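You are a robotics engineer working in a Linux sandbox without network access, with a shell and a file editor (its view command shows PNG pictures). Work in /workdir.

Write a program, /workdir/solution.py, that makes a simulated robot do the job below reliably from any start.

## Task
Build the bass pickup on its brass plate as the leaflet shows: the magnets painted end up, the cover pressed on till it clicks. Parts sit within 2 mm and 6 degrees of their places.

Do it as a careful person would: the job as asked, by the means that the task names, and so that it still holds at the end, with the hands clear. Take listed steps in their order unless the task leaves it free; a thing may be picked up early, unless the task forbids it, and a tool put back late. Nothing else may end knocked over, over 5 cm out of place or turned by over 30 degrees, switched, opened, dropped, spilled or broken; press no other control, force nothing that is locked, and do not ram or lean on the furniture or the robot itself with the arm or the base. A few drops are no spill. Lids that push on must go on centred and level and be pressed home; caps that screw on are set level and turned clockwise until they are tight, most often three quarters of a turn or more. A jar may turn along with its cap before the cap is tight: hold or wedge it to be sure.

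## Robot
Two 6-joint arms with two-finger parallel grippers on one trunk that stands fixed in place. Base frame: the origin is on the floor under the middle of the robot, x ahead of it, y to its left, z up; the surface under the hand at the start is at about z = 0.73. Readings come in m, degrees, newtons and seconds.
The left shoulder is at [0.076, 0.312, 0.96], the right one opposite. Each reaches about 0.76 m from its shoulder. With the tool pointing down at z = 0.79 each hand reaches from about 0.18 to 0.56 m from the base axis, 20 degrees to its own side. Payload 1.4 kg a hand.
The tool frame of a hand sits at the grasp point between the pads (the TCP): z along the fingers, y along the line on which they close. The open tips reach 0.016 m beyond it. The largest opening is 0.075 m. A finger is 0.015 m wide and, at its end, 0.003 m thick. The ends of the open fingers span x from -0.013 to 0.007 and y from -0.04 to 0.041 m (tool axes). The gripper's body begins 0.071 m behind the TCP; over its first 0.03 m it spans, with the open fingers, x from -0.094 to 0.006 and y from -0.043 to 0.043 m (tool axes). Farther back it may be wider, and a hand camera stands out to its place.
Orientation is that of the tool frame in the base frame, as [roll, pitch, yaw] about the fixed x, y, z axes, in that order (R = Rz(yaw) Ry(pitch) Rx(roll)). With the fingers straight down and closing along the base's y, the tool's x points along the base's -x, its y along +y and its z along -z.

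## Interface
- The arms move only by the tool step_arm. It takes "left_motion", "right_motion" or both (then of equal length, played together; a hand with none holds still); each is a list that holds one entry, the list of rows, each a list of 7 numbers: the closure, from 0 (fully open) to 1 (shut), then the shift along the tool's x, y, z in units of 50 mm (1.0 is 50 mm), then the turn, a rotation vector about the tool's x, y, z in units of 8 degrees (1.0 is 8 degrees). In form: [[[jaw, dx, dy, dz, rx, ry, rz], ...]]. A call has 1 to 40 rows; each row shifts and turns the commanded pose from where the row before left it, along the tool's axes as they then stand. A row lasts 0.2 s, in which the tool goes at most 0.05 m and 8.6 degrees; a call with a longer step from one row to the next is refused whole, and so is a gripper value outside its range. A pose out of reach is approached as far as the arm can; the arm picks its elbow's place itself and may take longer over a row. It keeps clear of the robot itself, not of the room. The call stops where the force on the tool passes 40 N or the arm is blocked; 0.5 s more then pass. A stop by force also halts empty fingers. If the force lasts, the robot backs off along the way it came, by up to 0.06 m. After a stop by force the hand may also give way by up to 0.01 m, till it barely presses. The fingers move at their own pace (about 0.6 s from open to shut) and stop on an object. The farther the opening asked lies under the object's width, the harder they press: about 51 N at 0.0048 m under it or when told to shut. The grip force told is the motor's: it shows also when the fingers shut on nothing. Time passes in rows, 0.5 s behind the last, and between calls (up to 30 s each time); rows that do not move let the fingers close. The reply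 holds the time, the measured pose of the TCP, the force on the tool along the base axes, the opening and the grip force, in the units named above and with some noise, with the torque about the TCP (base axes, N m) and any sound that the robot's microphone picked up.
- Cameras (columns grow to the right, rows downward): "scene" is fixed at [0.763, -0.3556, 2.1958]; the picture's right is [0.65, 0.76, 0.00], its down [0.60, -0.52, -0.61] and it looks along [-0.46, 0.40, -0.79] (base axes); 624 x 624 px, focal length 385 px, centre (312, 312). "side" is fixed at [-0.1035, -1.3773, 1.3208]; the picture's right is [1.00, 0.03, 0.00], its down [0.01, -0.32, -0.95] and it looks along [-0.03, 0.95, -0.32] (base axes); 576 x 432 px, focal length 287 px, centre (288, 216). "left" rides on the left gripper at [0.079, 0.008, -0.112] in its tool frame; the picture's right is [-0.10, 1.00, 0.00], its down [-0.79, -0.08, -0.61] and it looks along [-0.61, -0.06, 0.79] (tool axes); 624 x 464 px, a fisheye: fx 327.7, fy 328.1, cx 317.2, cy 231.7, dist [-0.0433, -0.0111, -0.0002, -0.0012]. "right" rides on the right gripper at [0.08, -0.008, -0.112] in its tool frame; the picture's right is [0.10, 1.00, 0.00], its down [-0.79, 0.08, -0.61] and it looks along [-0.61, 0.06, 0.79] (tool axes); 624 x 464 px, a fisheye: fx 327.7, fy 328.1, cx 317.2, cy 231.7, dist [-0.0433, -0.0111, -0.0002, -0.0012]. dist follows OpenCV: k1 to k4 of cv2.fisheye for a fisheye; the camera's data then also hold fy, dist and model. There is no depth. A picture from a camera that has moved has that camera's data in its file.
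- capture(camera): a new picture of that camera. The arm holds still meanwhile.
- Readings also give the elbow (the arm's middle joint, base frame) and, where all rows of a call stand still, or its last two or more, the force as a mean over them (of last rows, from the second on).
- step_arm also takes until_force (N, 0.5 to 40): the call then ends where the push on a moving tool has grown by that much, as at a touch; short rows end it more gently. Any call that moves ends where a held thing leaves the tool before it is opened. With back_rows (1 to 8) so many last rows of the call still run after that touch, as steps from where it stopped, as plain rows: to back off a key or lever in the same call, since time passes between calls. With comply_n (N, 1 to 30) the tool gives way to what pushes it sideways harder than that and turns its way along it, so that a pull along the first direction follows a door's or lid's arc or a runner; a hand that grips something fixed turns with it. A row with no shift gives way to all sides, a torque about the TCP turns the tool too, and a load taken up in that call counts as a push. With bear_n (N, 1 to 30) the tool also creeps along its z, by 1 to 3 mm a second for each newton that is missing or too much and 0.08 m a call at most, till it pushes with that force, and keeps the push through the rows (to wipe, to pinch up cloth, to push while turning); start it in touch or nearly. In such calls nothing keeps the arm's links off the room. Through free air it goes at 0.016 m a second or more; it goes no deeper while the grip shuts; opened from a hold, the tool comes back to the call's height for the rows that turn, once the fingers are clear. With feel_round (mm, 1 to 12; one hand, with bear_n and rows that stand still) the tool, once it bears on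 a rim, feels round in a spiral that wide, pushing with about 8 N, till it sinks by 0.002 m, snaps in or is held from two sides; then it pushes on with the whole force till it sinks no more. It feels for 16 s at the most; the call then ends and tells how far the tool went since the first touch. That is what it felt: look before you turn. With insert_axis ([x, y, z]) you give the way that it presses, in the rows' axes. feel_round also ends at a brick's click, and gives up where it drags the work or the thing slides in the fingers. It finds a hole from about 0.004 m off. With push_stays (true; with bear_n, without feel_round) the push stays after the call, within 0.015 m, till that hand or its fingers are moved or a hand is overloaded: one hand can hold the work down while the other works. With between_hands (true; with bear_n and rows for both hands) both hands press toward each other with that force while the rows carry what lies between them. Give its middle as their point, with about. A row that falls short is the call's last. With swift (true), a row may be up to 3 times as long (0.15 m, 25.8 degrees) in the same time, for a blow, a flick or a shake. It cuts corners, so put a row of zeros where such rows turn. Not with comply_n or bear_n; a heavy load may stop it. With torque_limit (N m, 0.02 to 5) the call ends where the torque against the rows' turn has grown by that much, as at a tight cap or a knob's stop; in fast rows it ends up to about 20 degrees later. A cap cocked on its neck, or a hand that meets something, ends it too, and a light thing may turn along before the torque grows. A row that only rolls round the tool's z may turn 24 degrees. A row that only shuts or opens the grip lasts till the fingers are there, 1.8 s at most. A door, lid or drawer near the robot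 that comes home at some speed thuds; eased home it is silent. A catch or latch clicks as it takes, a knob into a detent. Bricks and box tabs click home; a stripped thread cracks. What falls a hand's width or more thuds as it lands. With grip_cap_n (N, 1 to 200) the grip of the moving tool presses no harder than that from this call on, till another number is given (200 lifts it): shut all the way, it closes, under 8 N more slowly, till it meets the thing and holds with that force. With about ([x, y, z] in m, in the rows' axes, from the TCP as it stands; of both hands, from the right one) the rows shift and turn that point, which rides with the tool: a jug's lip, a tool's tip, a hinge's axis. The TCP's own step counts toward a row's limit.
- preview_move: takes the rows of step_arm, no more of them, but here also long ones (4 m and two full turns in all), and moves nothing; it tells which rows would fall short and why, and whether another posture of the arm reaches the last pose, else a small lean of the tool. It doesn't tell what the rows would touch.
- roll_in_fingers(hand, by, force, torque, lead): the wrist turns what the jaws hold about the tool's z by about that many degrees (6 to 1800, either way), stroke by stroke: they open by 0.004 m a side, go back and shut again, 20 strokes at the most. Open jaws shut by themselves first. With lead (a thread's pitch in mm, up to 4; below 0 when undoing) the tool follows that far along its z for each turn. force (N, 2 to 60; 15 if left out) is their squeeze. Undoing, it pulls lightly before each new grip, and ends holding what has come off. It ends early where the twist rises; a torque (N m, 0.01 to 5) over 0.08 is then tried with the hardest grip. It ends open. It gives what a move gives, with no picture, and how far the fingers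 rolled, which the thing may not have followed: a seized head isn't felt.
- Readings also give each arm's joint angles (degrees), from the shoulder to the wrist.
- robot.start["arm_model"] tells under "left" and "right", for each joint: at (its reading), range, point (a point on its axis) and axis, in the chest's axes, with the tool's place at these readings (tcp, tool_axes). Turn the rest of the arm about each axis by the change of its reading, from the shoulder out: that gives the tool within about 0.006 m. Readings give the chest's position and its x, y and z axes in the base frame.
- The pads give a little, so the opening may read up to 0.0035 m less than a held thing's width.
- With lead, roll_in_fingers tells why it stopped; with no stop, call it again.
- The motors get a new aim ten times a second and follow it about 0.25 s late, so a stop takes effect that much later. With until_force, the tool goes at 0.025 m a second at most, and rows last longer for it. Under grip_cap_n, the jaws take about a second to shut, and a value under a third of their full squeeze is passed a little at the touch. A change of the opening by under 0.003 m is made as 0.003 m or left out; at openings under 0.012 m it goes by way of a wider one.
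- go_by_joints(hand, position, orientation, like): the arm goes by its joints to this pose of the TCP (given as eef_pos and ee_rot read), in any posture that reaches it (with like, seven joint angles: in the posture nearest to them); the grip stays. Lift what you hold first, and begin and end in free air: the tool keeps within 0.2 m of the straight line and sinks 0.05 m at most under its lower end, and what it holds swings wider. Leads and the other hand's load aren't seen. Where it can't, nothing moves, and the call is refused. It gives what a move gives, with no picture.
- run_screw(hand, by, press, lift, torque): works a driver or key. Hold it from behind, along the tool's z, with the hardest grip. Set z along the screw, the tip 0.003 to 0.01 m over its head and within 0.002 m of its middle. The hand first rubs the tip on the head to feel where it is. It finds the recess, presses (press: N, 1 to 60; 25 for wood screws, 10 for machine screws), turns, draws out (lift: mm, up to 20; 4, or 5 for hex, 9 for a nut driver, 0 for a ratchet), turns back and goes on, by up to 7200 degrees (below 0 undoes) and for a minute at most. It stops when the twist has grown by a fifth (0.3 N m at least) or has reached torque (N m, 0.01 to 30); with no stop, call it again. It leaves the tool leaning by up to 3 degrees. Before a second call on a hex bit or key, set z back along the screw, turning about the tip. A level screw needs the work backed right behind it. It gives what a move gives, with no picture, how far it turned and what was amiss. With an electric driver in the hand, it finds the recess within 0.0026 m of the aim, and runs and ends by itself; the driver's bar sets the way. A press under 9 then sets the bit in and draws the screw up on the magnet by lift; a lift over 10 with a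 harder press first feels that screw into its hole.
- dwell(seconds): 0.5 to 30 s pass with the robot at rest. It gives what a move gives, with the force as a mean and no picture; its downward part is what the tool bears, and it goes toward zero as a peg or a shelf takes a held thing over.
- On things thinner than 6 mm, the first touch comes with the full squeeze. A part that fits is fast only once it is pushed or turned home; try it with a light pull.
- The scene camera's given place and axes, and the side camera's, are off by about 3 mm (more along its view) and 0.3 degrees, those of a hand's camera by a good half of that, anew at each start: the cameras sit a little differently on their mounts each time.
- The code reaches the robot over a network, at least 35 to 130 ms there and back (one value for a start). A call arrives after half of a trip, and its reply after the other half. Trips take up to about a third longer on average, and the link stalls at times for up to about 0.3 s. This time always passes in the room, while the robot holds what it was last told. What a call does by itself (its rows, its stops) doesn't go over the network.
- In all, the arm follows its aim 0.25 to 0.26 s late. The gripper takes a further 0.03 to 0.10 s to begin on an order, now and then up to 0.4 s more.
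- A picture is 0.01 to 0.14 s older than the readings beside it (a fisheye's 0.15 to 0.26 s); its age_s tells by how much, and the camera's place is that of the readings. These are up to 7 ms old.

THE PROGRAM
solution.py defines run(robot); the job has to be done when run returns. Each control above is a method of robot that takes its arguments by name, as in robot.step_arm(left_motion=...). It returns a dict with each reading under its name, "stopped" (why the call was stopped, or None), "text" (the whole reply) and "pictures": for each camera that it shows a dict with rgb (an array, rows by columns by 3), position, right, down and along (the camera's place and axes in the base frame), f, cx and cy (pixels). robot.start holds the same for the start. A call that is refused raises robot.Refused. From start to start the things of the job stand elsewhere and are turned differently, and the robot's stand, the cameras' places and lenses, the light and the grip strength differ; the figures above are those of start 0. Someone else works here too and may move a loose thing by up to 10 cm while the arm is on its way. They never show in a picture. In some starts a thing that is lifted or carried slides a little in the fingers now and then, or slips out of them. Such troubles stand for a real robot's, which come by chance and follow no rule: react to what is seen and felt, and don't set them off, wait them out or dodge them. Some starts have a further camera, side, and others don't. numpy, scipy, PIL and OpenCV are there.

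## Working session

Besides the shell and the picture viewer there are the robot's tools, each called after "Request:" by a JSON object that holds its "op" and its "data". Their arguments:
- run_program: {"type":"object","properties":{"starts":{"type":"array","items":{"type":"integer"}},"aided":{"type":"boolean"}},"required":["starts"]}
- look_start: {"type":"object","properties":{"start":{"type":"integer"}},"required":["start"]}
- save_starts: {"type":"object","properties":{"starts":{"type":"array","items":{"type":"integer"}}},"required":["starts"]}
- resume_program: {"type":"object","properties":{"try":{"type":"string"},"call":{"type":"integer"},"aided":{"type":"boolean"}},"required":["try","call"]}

Start 0 reads:
time: 0.0
left_eef_pos: [0.3215, 0.5295, 0.9537]
left_ee_rot: [179.2, 0.0, 180.0]
left_force: [1.0, -0.9, -0.3]
left_wrist_torque: [0.03, -0.02, -0.05]
left_opening: 0.075
left_finger_force: 0.1
left_joint angles: [-36.7, 24.2, 0.0, 81.2, 74.2, 90.6, -36.7]
left_elbow: [0.1629, 0.3759, 1.201]
right_eef_pos: [0.3163, -0.1109, 0.99]
right_ee_rot: [-180.0, 0.5, 179.4]
right_force: [0.1, 0.0, -0.5]
right_wrist_torque: [0.0, -0.01, -0.01]
right_opening: 0.075
right_finger_force: 0.0
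right_joint angles: [32.3, 18.0, 0.0, 81.3, 80.3, 90.3, 32.8]
right_elbow: [0.1459, -0.246, 1.211]
chest position: [-0.0, 0.0, 0.9602]
chest axes: [[1.0, -0.0002, 0.0], [0.0002, 1.0, 0.0], [0.0, 0.0, 1.0]]
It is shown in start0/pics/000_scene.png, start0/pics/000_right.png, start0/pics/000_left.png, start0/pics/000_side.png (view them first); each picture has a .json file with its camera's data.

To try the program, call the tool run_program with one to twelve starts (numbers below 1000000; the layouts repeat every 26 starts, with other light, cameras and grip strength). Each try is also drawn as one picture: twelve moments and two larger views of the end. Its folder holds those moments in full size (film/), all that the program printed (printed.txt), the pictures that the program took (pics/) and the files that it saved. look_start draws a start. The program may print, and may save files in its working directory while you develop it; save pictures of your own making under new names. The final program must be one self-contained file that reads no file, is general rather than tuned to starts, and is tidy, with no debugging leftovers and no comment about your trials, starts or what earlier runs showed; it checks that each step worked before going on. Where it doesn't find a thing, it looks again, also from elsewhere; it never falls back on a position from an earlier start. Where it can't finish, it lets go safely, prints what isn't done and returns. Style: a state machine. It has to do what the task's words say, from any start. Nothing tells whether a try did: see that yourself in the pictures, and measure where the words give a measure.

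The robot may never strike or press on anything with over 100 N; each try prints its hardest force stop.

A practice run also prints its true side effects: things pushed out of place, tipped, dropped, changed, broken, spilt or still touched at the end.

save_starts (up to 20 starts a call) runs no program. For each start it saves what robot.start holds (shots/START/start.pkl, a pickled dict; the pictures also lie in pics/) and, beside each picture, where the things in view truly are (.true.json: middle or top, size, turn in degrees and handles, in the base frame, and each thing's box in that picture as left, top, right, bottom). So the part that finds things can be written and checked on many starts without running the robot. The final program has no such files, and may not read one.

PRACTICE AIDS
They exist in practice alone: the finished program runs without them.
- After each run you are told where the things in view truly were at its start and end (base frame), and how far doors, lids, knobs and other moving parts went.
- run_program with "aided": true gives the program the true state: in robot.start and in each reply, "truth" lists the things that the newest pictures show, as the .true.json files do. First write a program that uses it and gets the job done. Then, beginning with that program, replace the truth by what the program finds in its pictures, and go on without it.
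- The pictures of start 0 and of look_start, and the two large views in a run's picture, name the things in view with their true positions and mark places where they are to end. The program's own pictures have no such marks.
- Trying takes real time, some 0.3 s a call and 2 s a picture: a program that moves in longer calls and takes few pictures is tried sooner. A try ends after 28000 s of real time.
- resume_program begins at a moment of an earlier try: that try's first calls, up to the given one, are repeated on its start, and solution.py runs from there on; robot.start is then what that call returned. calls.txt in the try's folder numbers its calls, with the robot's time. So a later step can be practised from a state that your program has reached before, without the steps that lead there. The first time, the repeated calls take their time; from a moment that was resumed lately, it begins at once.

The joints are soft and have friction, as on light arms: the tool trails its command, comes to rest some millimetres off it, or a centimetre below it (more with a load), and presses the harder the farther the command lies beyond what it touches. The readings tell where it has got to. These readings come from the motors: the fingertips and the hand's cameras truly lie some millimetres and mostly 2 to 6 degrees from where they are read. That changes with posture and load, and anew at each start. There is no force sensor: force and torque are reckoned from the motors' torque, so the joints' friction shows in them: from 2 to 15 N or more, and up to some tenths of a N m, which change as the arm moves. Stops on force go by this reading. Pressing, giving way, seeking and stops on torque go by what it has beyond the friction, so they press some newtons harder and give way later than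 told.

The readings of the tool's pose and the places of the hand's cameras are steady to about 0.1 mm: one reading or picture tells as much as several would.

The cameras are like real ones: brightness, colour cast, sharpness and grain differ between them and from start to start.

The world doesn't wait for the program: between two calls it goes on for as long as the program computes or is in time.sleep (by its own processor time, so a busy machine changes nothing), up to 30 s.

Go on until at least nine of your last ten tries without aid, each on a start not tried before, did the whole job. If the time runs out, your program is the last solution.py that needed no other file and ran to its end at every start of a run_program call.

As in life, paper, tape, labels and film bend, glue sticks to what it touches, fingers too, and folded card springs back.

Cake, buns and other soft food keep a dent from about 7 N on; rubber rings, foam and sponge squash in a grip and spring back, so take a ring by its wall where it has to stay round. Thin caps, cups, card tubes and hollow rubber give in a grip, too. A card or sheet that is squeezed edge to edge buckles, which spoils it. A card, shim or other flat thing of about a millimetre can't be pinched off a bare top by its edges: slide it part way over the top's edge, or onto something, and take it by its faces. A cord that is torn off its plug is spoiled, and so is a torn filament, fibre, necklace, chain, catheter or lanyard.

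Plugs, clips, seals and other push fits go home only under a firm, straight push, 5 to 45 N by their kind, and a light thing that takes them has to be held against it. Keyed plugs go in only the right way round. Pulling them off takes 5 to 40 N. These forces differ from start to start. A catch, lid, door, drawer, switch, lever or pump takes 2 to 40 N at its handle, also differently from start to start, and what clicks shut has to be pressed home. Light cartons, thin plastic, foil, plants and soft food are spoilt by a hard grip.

```bash
cd /workdir; ls -laR . | head -100; cat start0/pics/*.json; python3 -V; nproc; free -g
```

```text
.:
total 16
drwxr-xr-x  4 agent agent 4096 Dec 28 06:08 .
drwxr-xr-x 22 root  root  4096 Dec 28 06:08 ..
drwxr-xr-x  2 agent agent 4096 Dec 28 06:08 pics
drwxr-xr-x  3 agent agent 4096 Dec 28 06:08 start0

./pics:
total 8
drwxr-xr-x 2 agent agent 4096 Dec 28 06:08 .
drwxr-xr-x 4 agent agent 4096 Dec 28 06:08 ..

./start0:
total 12
drwxr-xr-x 3 agent agent 4096 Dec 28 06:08 .
drwxr-xr-x 4 agent agent 4096 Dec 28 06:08 ..
drwxr-xr-x 2 agent agent 4096 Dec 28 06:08 pics

./start0/pics:
total 1812
drwxr-xr-x 2 agent agent   4096 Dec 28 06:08 .
drwxr-xr-x 3 agent agent   4096 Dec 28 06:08 ..
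-rw-r--r-- 1 agent agent    278 Jan  1  1970 000_left.json
-rw-r--r-- 1 agent agent 433070 Jan  1  1970 000_left.png
-rw-r--r-- 1 agent agent    276 Jan  1  1970 000_right.json
-rw-r--r-- 1 agent agent 364970 Jan  1  1970 000_right.png
-rw-r--r-- 1 agent agent    196 Jan  1  1970 000_scene.json
-rw-r--r-- 1 agent agent 639617 Jan  1  1970 000_scene.png
-rw-r--r-- 1 agent agent    197 Jan  1  1970 000_side.json
-rw-r--r-- 1 agent agent 381379 Jan  1  1970 000_side.png
{"position": [0.2436, 0.5376, 1.0657], "right": [0.0967, 0.9953, 0.0135], "down": [0.7874, -0.0847, 0.6106], "along": [0.6088, -0.0484, -0.7918], "f": 327.7, "cx": 317.2, "cy": 231.7, "fy": 328.1, "dist": [-0.0433, -0.0111, -0.0002, -0.0012], "model": "fisheye", "age_s": 0.194}{"position": [0.235, -0.1192, 1.1009], "right": [-0.0883, 0.9961, -0.0009], "down": [0.7824, 0.07, 0.6189], "along": [0.6165, 0.0539, -0.7855], "f": 327.7, "cx": 317.2, "cy": 231.7, "fy": 328.1, "dist": [-0.0433, -0.0111, -0.0002, -0.0012], "model": "fisheye", "age_s": 0.177}{"position": [0.763, -0.3556, 2.1958], "right": [0.6549, 0.7557, 0.0], "down": [0.5966, -0.5171, -0.6138], "along": [-0.4638, 0.402, -0.7895], "f": 384.6, "cx": 312.0, "cy": 312.0, "age_s": 0.074}{"position": [-0.1035, -1.3773, 1.3208], "right": [0.9996, 0.0275, 0.0], "down": [0.0088, -0.318, -0.948], "along": [-0.0261, 0.9477, -0.3181], "f": 286.6, "cx": 288.0, "cy": 216.0, "age_s": 0.048}Python 3.13.15
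2
               total        used        free      shared  buff/cache   available
Mem:               3           0           3           0           0           3
Swap:              0           0           0
```

View /workdir/start0/pics/000_scene.png

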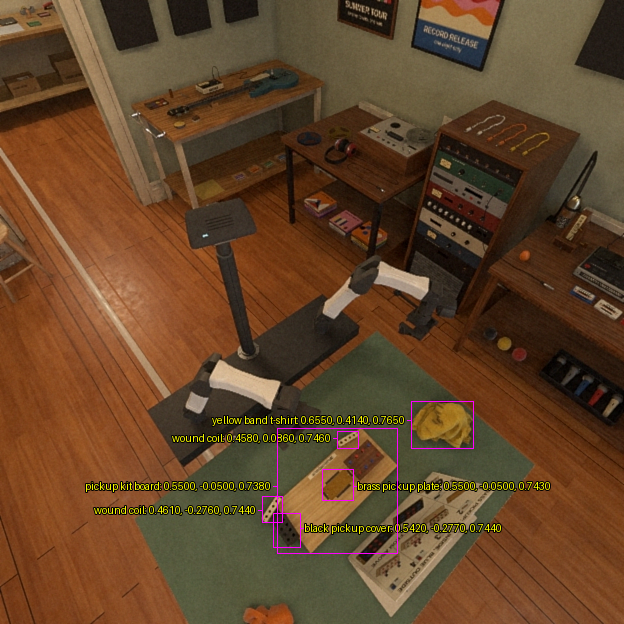

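View /workdir/start0/pics/000_right.png

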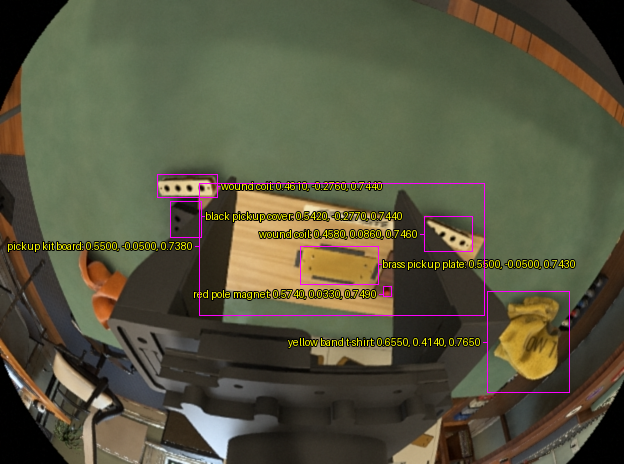

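View /workdir/start0/pics/000_left.png

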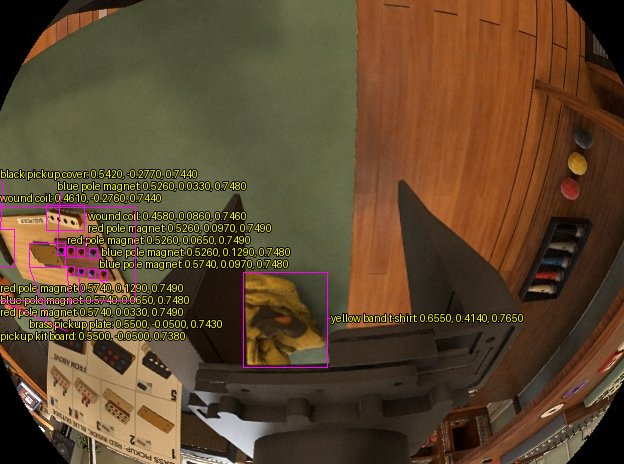

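View /workdir/start0/pics/000_side.png

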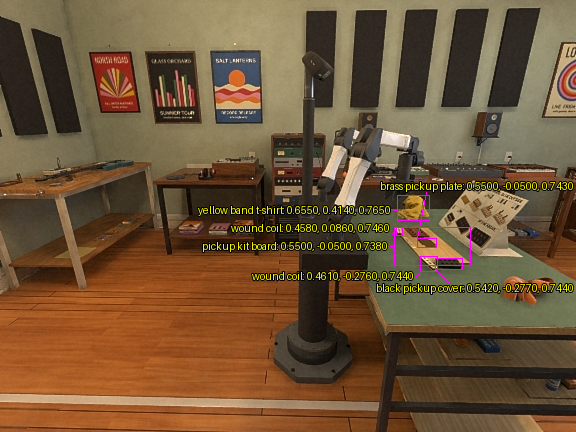

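Request:
{"op": "save_starts", "data": {"starts": [0,1,2,3,4,5,6,7,8,9,10,11,12]}}

```text
shots/0: start.pkl, pics/000_scene.true.json, pics/000_right.true.json, pics/000_left.true.json, pics/000_side.true.json
shots/1: start.pkl, pics/000_scene.true.json, pics/000_right.true.json, pics/000_left.true.json, pics/000_side.true.json
shots/2: start.pkl, pics/000_scene.true.json, pics/000_right.true.json, pics/000_left.true.json, pics/000_side.true.json
shots/3: start.pkl, pics/000_scene.true.json, pics/000_right.true.json, pics/000_left.true.json, pics/000_side.true.json
shots/4: start.pkl, pics/000_scene.true.json, pics/000_right.true.json, pics/000_left.true.json, pics/000_side.true.json
shots/5: start.pkl, pics/000_scene.true.json, pics/000_right.true.json, pics/000_left.true.json, pics/000_side.true.json
shots/6: start.pkl, pics/000_scene.true.json, pics/000_right.true.json, pics/000_left.true.json, pics/000_side.true.json
shots/7: start.pkl, pics/000_scene.true.json, pics/000_right.true.json, pics/000_left.true.json, pics/000_side.true.json
shots/8: start.pkl, pics/000_scene.true.json, pics/000_right.true.json, pics/000_left.true.json, pics/000_side.true.json
shots/9: start.pkl, pics/000_scene.true.json, pics/000_right.true.json, pics/000_left.true.json, pics/000_side.true.json
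shots/10: start.pkl, pics/000_scene.true.json, pics/000_right.true.json, pics/000_left.true.json, pics/000_side.true.json
shots/11: start.pkl, pics/000_scene.true.json, pics/000_right.true.json, pics/000_left.true.json, pics/000_side.true.json
shots/12: start.pkl, pics/000_scene.true.json, pics/000_right.true.json, pics/000_left.true.json, pics/000_side.true.json
```

Request:
{"op": "look_start", "data": {"start": 1}}

```text
time: 0.0
left_eef_pos: [0.3356, 0.2073, 0.9845]
left_ee_rot: [-179.7, -0.1, -179.9]
left_force: [-0.3, 0.5, 0.4]
left_wrist_torque: [0.02, 0.0, -0.02]
left_opening: 0.0749
left_finger_force: 0.1
left_joint angles: [16.0, 13.3, 0.0, 88.8, 78.0, 89.7, 16.1]
left_elbow: [0.138, 0.278, 1.2168]
right_eef_pos: [0.2753, -0.4477, 0.9793]
right_ee_rot: [-179.3, 0.1, 179.8]
right_force: [-0.2, 0.3, -0.2]
right_wrist_torque: [0.01, -0.01, 0.01]
right_opening: 0.0749
right_finger_force: 0.1
right_joint angles: [-29.3, 5.4, 0.0, 99.2, 75.1, 90.6, -29.2]
right_elbow: [0.0989, -0.3218, 1.2229]
chest position: [0.0001, 0.0002, 0.9601]
chest axes: [[1.0, -0.0002, 0.0], [0.0002, 1.0, 0.0], [0.0, 0.0, 1.0]]
pictures: runs/002_start1/pics/000_scene.png, runs/002_start1/pics/000_right.png, runs/002_start1/pics/000_left.png, runs/002_start1/pics/000_side.png
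```

```bash
cd /workdir; ls -R shots/0 runs; cat shots/0/pics/000_left.true.json; echo; cat shots/0/pics/000_scene.true.json; python3 -c "
import pickle
d=pickle.load(open('shots/0/start.pkl','rb'))
for k,v in d.items():
    if k=='pictures':
        for c,p in v.items(): print(c,{a:(b if a!='rgb' else b.shape) for a,b in p.items()})
    else: print(k,repr(v))
"
```

```text
runs:
002_start1

runs/002_start1:
pics

runs/002_start1/pics:
000_left.json
000_left.png
000_right.json
000_right.png
000_scene.json
000_scene.png
000_side.json
000_side.png

shots/0:
pics
start.pkl

shots/0/pics:
000_left.json
000_left.png
000_left.true.json
000_right.json
000_right.png
000_right.true.json
000_scene.json
000_scene.png
000_scene.true.json
000_side.json
000_side.png
000_side.true.json
{"time_s": 0.0, "things": [{"name": "wound coil", "centre": [0.458, 0.086, 0.746], "size": [0.086, 0.021, 0.014], "yaw": -101.0, "tilt": 0, "foot_top_z": [0.739, 0.753], "box": [46, 205, 84, 230]}, {"name": "wound coil", "centre": [0.461, -0.276, 0.744], "size": [0.086, 0.021, 0.014], "yaw": -76.0, "tilt": 9, "foot_top_z": [0.73, 0.757], "box": [-14, 213, -3, 228]}, {"name": "blue pole magnet", "centre": [0.574, 0.097, 0.748], "size": [0.01, 0.01, 0.018], "yaw": -90.0, "tilt": 0, "foot_top_z": [0.739, 0.757], "box": [88, 269, 95, 278]}, {"name": "red pole magnet", "centre": [0.574, 0.129, 0.749], "size": [0.01, 0.01, 0.02], "yaw": -90.0, "tilt": 0, "foot_top_z": [0.739, 0.759], "box": [99, 270, 107, 280]}, {"name": "red pole magnet", "centre": [0.526, 0.065, 0.749], "size": [0.01, 0.01, 0.02], "yaw": -90.0, "tilt": 0, "foot_top_z": [0.739, 0.759], "box": [67, 247, 74, 257]}, {"name": "blue pole magnet", "centre": [0.526, 0.129, 0.748], "size": [0.01, 0.01, 0.018], "yaw": -90.0, "tilt": 0, "foot_top_z":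 [0.739, 0.757], "box": [89, 248, 97, 258]}, {"name": "blue pole magnet", "centre": [0.574, 0.065, 0.748], "size": [0.01, 0.01, 0.018], "yaw": -90.0, "tilt": 0, "foot_top_z": [0.739, 0.757], "box": [78, 268, 84, 275]}, {"name": "red pole magnet", "centre": [0.574, 0.033, 0.749], "size": [0.01, 0.01, 0.02], "yaw": -90.0, "tilt": 0, "foot_top_z": [0.739, 0.759], "box": [67, 266, 74, 275]}, {"name": "red pole magnet", "centre": [0.526, 0.097, 0.749], "size": [0.01, 0.01, 0.02], "yaw": -90.0, "tilt": 0, "foot_top_z": [0.739, 0.759], "box": [77, 248, 84, 257]}, {"name": "blue pole magnet", "centre": [0.526, 0.033, 0.748], "size": [0.01, 0.01, 0.018], "yaw": -90.0, "tilt": 0, "foot_top_z": [0.739, 0.757], "box": [57, 247, 64, 255]}, {"name": "black pickup cover", "centre": [0.542, -0.277, 0.744], "size": [0.091, 0.049, 0.016], "yaw": 177.0, "tilt": 12, "foot_top_z": [0.73, 0.757], "box": [-8, 229, 14, 266]}, {"name": "brass pickup plate", "centre": [0.55, -0.05, 0.743], "size": [0.108, 0.05, 0.008], "yaw": -90.0, "tilt": 0, "foot_top_z": [0.739, 0.747], "box": [29, 243, 65, 267]}, {"name": "pickup kit board", "centre": [0.55, -0.05, 0.738], "size": [0.42, 0.19, 0.016], "yaw": -90.0, "tilt": 0, "foot_top_z": [0.73, 0.746], "box": [-5, 207, 135, 300]}, {"name": "yellow band t-shirt", "centre": [0.655, 0.414, 0.765], "corners": [[0.755, 0.385, 0.736], [0.719, 0.516, 0.737], [0.57, 0.452, 0.74], [0.587, 0.305, 0.734]], "top_z": 0.858, "own_corners": [[0.65, 0.333, 0.732], [0.632, 0.409, 0.731], [0.753, 0.43, 0.731], [0.582, 0.353, 0.733]], "lies_open": 0.17, "neck": [0.708, 0.506, 0.732], "box": [243, 272, 327, 367]}]}
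{"time_s": 0.0, "things": [{"name": "wound coil", "centre": [0.458, 0.086, 0.746], "size": [0.086, 0.021, 0.014], "yaw": -101.0, "tilt": 0, "foot_top_z": [0.739, 0.753], "box": [337, 431, 358, 448]}, {"name": "wound coil", "centre": [0.461, -0.276, 0.744], "size": [0.086, 0.021, 0.014], "yaw": -76.0, "tilt": 9, "foot_top_z": [0.73, 0.757], "box": [262, 496, 282, 522]}, {"name": "blue pole magnet", "centre": [0.574, 0.097, 0.748], "size": [0.01, 0.01, 0.018], "yaw": -90.0, "tilt": 0, "foot_top_z": [0.739, 0.757]}, {"name": "red pole magnet", "centre": [0.574, 0.129, 0.749], "size": [0.01, 0.01, 0.02], "yaw": -90.0, "tilt": 0, "foot_top_z": [0.739, 0.759]}, {"name": "red pole magnet", "centre": [0.526, 0.065, 0.749], "size": [0.01, 0.01, 0.02], "yaw": -90.0, "tilt": 0, "foot_top_z": [0.739, 0.759]}, {"name": "blue pole magnet", "centre": [0.526, 0.129, 0.748], "size": [0.01, 0.01, 0.018], "yaw": -90.0, "tilt": 0, "foot_top_z": [0.739, 0.757]}, {"name": "blue pole magnet", "centre": [0.574, 0.065, 0.748], "size": [0.01, 0.01, 0.018], "yaw": -90.0, "tilt": 0, "foot_top_z": [0.739, 0.757]}, {"name": "red pole magnet", "centre": [0.574, 0.033, 0.749], "size": [0.01, 0.01, 0.02], "yaw": -90.0, "tilt": 0, "foot_top_z": [0.739, 0.759]}, {"name": "red pole magnet", "centre": [0.526, 0.097, 0.749], "size": [0.01, 0.01, 0.02], "yaw": -90.0, "tilt": 0, "foot_top_z": [0.739, 0.759]}, {"name": "blue pole magnet", "centre": [0.526, 0.033, 0.748], "size": [0.01, 0.01, 0.018], "yaw": -90.0, "tilt": 0, "foot_top_z": [0.739, 0.757]}, {"name": "black pickup cover", "centre": [0.542, -0.277, 0.744], "size": [0.091, 0.049, 0.016], "yaw": 177.0, "tilt": 12, "foot_top_z": [0.73, 0.757], "box": [273, 513, 300, 547]}, {"name": "brass pickup plate", "centre": [0.55, -0.05, 0.743], "size": [0.108, 0.05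, 0.008], "yaw": -90.0, "tilt": 0, "foot_top_z": [0.739, 0.747], "box": [322, 469, 353, 500]}, {"name": "pickup kit board", "centre": [0.55, -0.05, 0.738], "size": [0.42, 0.19, 0.016], "yaw": -90.0, "tilt": 0, "foot_top_z": [0.73, 0.746], "box": [277, 428, 397, 553]}, {"name": "yellow band t-shirt", "centre": [0.655, 0.414, 0.765], "corners": [[0.755, 0.385, 0.736], [0.719, 0.516, 0.737], [0.57, 0.452, 0.74], [0.587, 0.305, 0.734]], "top_z": 0.858, "own_corners": [[0.65, 0.333, 0.732], [0.632, 0.409, 0.731], [0.753, 0.43, 0.731], [0.582, 0.353, 0.733]], "lies_open": 0.17, "neck": [0.708, 0.506, 0.732], "box": [411, 401, 473, 448]}]}stopped None
text 'time: 0.0\nleft_eef_pos: [0.3215, 0.5295, 0.9537]\nleft_ee_rot: [179.2, 0.0, 180.0]\nleft_force: [1.0, -0.9, -0.3]\nleft_wrist_torque: [0.03, -0.02, -0.05]\nleft_opening: 0.075\nleft_finger_force: 0.1\nleft_joint angles: [-36.7, 24.2, 0.0, 81.2, 74.2, 90.6, -36.7]\nleft_elbow: [0.1629, 0.3759, 1.201]\nright_eef_pos: [0.3163, -0.1109, 0.99]\nright_ee_rot: [-180.0, 0.5, 179.4]\nright_force: [0.1, 0.0, -0.5]\nright_wrist_torque: [0.0, -0.01, -0.01]\nright_opening: 0.075\nright_finger_force: 0.0\nright_joint angles: [32.3, 18.0, 0.0, 81.3, 80.3, 90.3, 32.8]\nright_elbow: [0.1459, -0.246, 1.211]\nchest position: [-0.0, 0.0, 0.9602]\nchest axes: [[1.0, -0.0002, 0.0], [0.0002, 1.0, 0.0], [0.0, 0.0, 1.0]]'
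time 0.0
left_eef_pos [0.3215, 0.5295, 0.9537]
left_ee_rot [179.2, 0.0, 180.0]
left_force [1.0, -0.9, -0.3]
left_wrist_torque [0.03, -0.02, -0.05]
left_opening 0.075
left_finger_force 0.1
left_joint angles [-36.7, 24.2, 0.0, 81.2, 74.2, 90.6, -36.7]
left_elbow [0.1629, 0.3759, 1.201]
right_eef_pos [0.3163, -0.1109, 0.99]
right_ee_rot [-180.0, 0.5, 179.4]
right_force [0.1, 0.0, -0.5]
right_wrist_torque [0.0, -0.01, -0.01]
right_opening 0.075
right_finger_force 0.0
right_joint angles [32.3, 18.0, 0.0, 81.3, 80.3, 90.3, 32.8]
right_elbow [0.1459, -0.246, 1.211]
chest position [-0.0, 0.0, 0.9602]
chest axes [[1.0, -0.0002, 0.0], [0.0002, 1.0, 0.0], [0.0, 0.0, 1.0]]
scene {'position': array([ 0.763 , -0.3556,  2.1958]), 'right': array([0.6549, 0.7557, 0.    ]), 'down': array([ 0.5966, -0.5171, -0.6138]), 'along': array([-0.4638,  0.402 , -0.7895]), 'f': 384.6, 'cx': 312.0, 'cy': 312.0, 'age_s': 0.074, 'rgb': (624, 624, 3)}
right {'position': array([ 0.235 , -0.1192,  1.1009]), 'right': array([-8.830e-02,  9.961e-01, -9.000e-04]), 'down': array([0.7824, 0.07  , 0.6189]), 'along': array([ 0.6165,  0.0539, -0.7855]), 'f': 327.7, 'cx': 317.2, 'cy': 231.7, 'fy': 328.1, 'dist': array([-0.0433, -0.0111, -0.0002, -0.0012]), 'model': 'fisheye', 'age_s': 0.177, 'rgb': (464, 624, 3)}
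left {'position': array([0.2436, 0.5376, 1.0657]), 'right': array([0.0967, 0.9953, 0.0135]), 'down': array([ 0.7874, -0.0847,  0.6106]), 'along': array([ 0.6088, -0.0484, -0.7918]), 'f': 327.7, 'cx': 317.2, 'cy': 231.7, 'fy': 328.1, 'dist': array([-0.0433, -0.0111, -0.0002, -0.0012]), 'model': 'fisheye', 'age_s': 0.194, 'rgb': (464, 624, 3)}
side {'position': array([-0.1035, -1.3773,  1.3208]), 'right': array([0.9996, 0.0275, 0.    ]), 'down': array([ 0.0088, -0.318 , -0.948 ]), 'along': array([-0.0261,  0.9477, -0.3181]), 'f': 286.6, 'cx': 288.0, 'cy': 216.0, 'age_s': 0.048, 'rgb': (432, 576, 3)}
arm_model {'left': {'at': [-36.68, 24.17, 0.0, 81.18, 74.21, 90.64, -36.66], 'range': [[-148.0, 173.0], [-88.0, 118.0], [0.0, 0.0], [2.0, 175.0], [-88.0, 88.0], [2.0, 178.0], [-118.0, 118.0]], 'point': [[0.06, 0.3, -0.0409], [0.0761, 0.3119, 0.0], [0.0761, 0.3119, 0.0], [0.1628, 0.3765, 0.2408], [0.365, 0.5271, 0.2338], [0.3971, 0.5511, 0.1601], [0.3654, 0.528, 0.1245]], 'axis': [[0.0, 0.0, -1.0], [-0.5974, 0.802, 0.0], [0.0, 0.0, 0.0], [-0.5974, 0.802, 0.0], [-0.5974, 0.802, 0.0], [0.802, 0.5973, 0.0076], [0.0006, -0.0135, 0.9999]], 'slides': [False, False, False, False, False, False, False], 'tcp': [0.3213, 0.5297, -0.0064], 'tool_axes': [[-1.0, -0.0003, 0.0006], [-0.0003, 0.9999, 0.0135], [-0.0006, 0.0135, -0.9999]]}, 'right': {'at': [32.25, 18.0, 0.0, 81.33, 80.28, 90.27, 32.81], 'range': [[-148.0, 173.0], [-88.0, 118.0], [0.0, 0.0], [2.0, 175.0], [-88.0, 88.0], [2.0, 178.0], [-118.0, 118.0]], 'point': [[0.06, -0.3, -0.0409], [0.0769, -0.2893, 0.0], [0.0769, -0.2893, 0.0], [0.1459, -0.2458, 0.2511], [0.3586, -0.1116, 0.2706], [0.3924, -0.0902, 0.1968], [0.3593, -0.1113, 0.1613]], 'axis': [[0.0, 0.0, 1.0], [-0.5336, 0.8457, 0.0], [0.0, 0.0, 0.0], [-0.5336, 0.8457, 0.0], [-0.5336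, 0.8457, 0.0], [-0.8457, -0.5336, -0.0069], [0.0083, -0.0003, -1.0]], 'slides': [False, False, False, False, False, False, False], 'tcp': [0.3164, -0.1109, 0.0299], 'tool_axes': [[-0.9999, 0.0097, -0.0083], [0.0097, 1.0, -0.0002], [0.0083, -0.0003, -1.0]]}}
```

View /workdir/runs/002_start1/pics/000_scene.png

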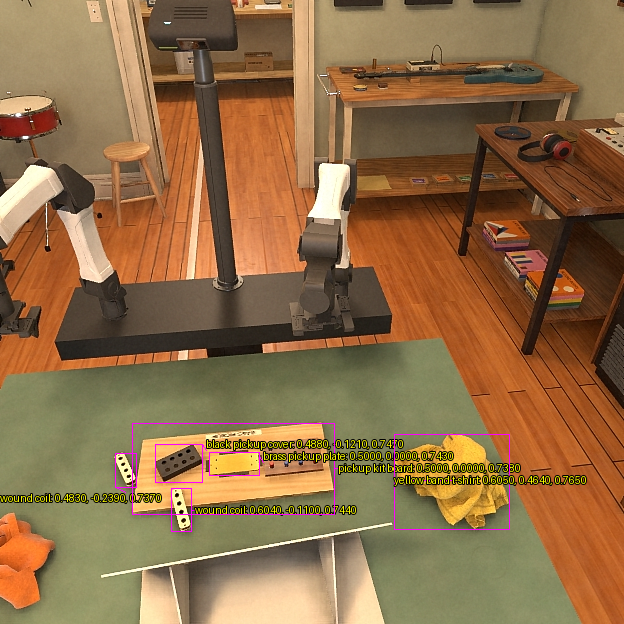

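View /workdir/runs/002_start1/pics/000_left.png

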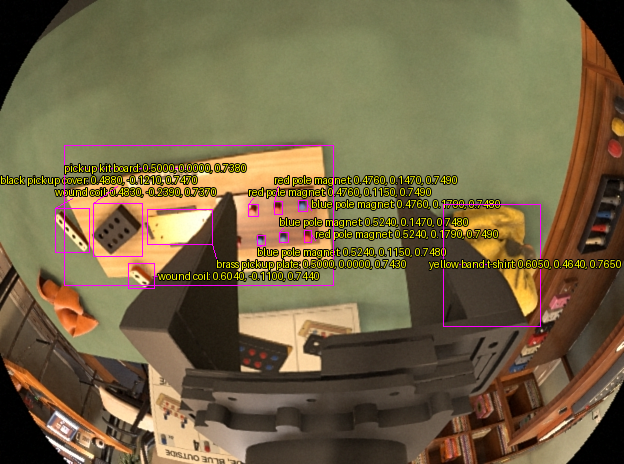

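Request:
{"op": "save_starts", "data": {"starts": [13,14,15,16,17,18,19,20,21,22,23,24,25,26,27]}}

```text
shots/13: start.pkl, pics/000_scene.true.json, pics/000_right.true.json, pics/000_left.true.json, pics/000_side.true.json
shots/14: start.pkl, pics/000_scene.true.json, pics/000_right.true.json, pics/000_left.true.json, pics/000_side.true.json
shots/15: start.pkl, pics/000_scene.true.json, pics/000_right.true.json, pics/000_left.true.json, pics/000_side.true.json
shots/16: start.pkl, pics/000_scene.true.json, pics/000_right.true.json, pics/000_left.true.json, pics/000_side.true.json
shots/17: start.pkl, pics/000_scene.true.json, pics/000_right.true.json, pics/000_left.true.json, pics/000_side.true.json
shots/18: start.pkl, pics/000_scene.true.json, pics/000_right.true.json, pics/000_left.true.json, pics/000_side.true.json
shots/19: start.pkl, pics/000_scene.true.json, pics/000_right.true.json, pics/000_left.true.json, pics/000_side.true.json
shots/20: start.pkl, pics/000_scene.true.json, pics/000_right.true.json, pics/000_left.true.json, pics/000_side.true.json
shots/21: start.pkl, pics/000_scene.true.json, pics/000_right.true.json, pics/000_left.true.json, pics/000_side.true.json
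shots/22: start.pkl, pics/000_scene.true.json, pics/000_right.true.json, pics/000_left.true.json, pics/000_side.true.json
shots/23: start.pkl, pics/000_scene.true.json, pics/000_right.true.json, pics/000_left.true.json, pics/000_side.true.json
shots/24: start.pkl, pics/000_scene.true.json, pics/000_right.true.json, pics/000_left.true.json, pics/000_side.true.json
shots/25: start.pkl, pics/000_scene.true.json, pics/000_right.true.json, pics/000_left.true.json, pics/000_side.true.json
shots/26: start.pkl, pics/000_scene.true.json, pics/000_right.true.json, pics/000_left.true.json, pics/000_side.true.json
shots/27: start.pkl, pics/000_scene.true.json, pics/000_right.true.json, pics/000_left.true.json, pics/000_side.true.json
```

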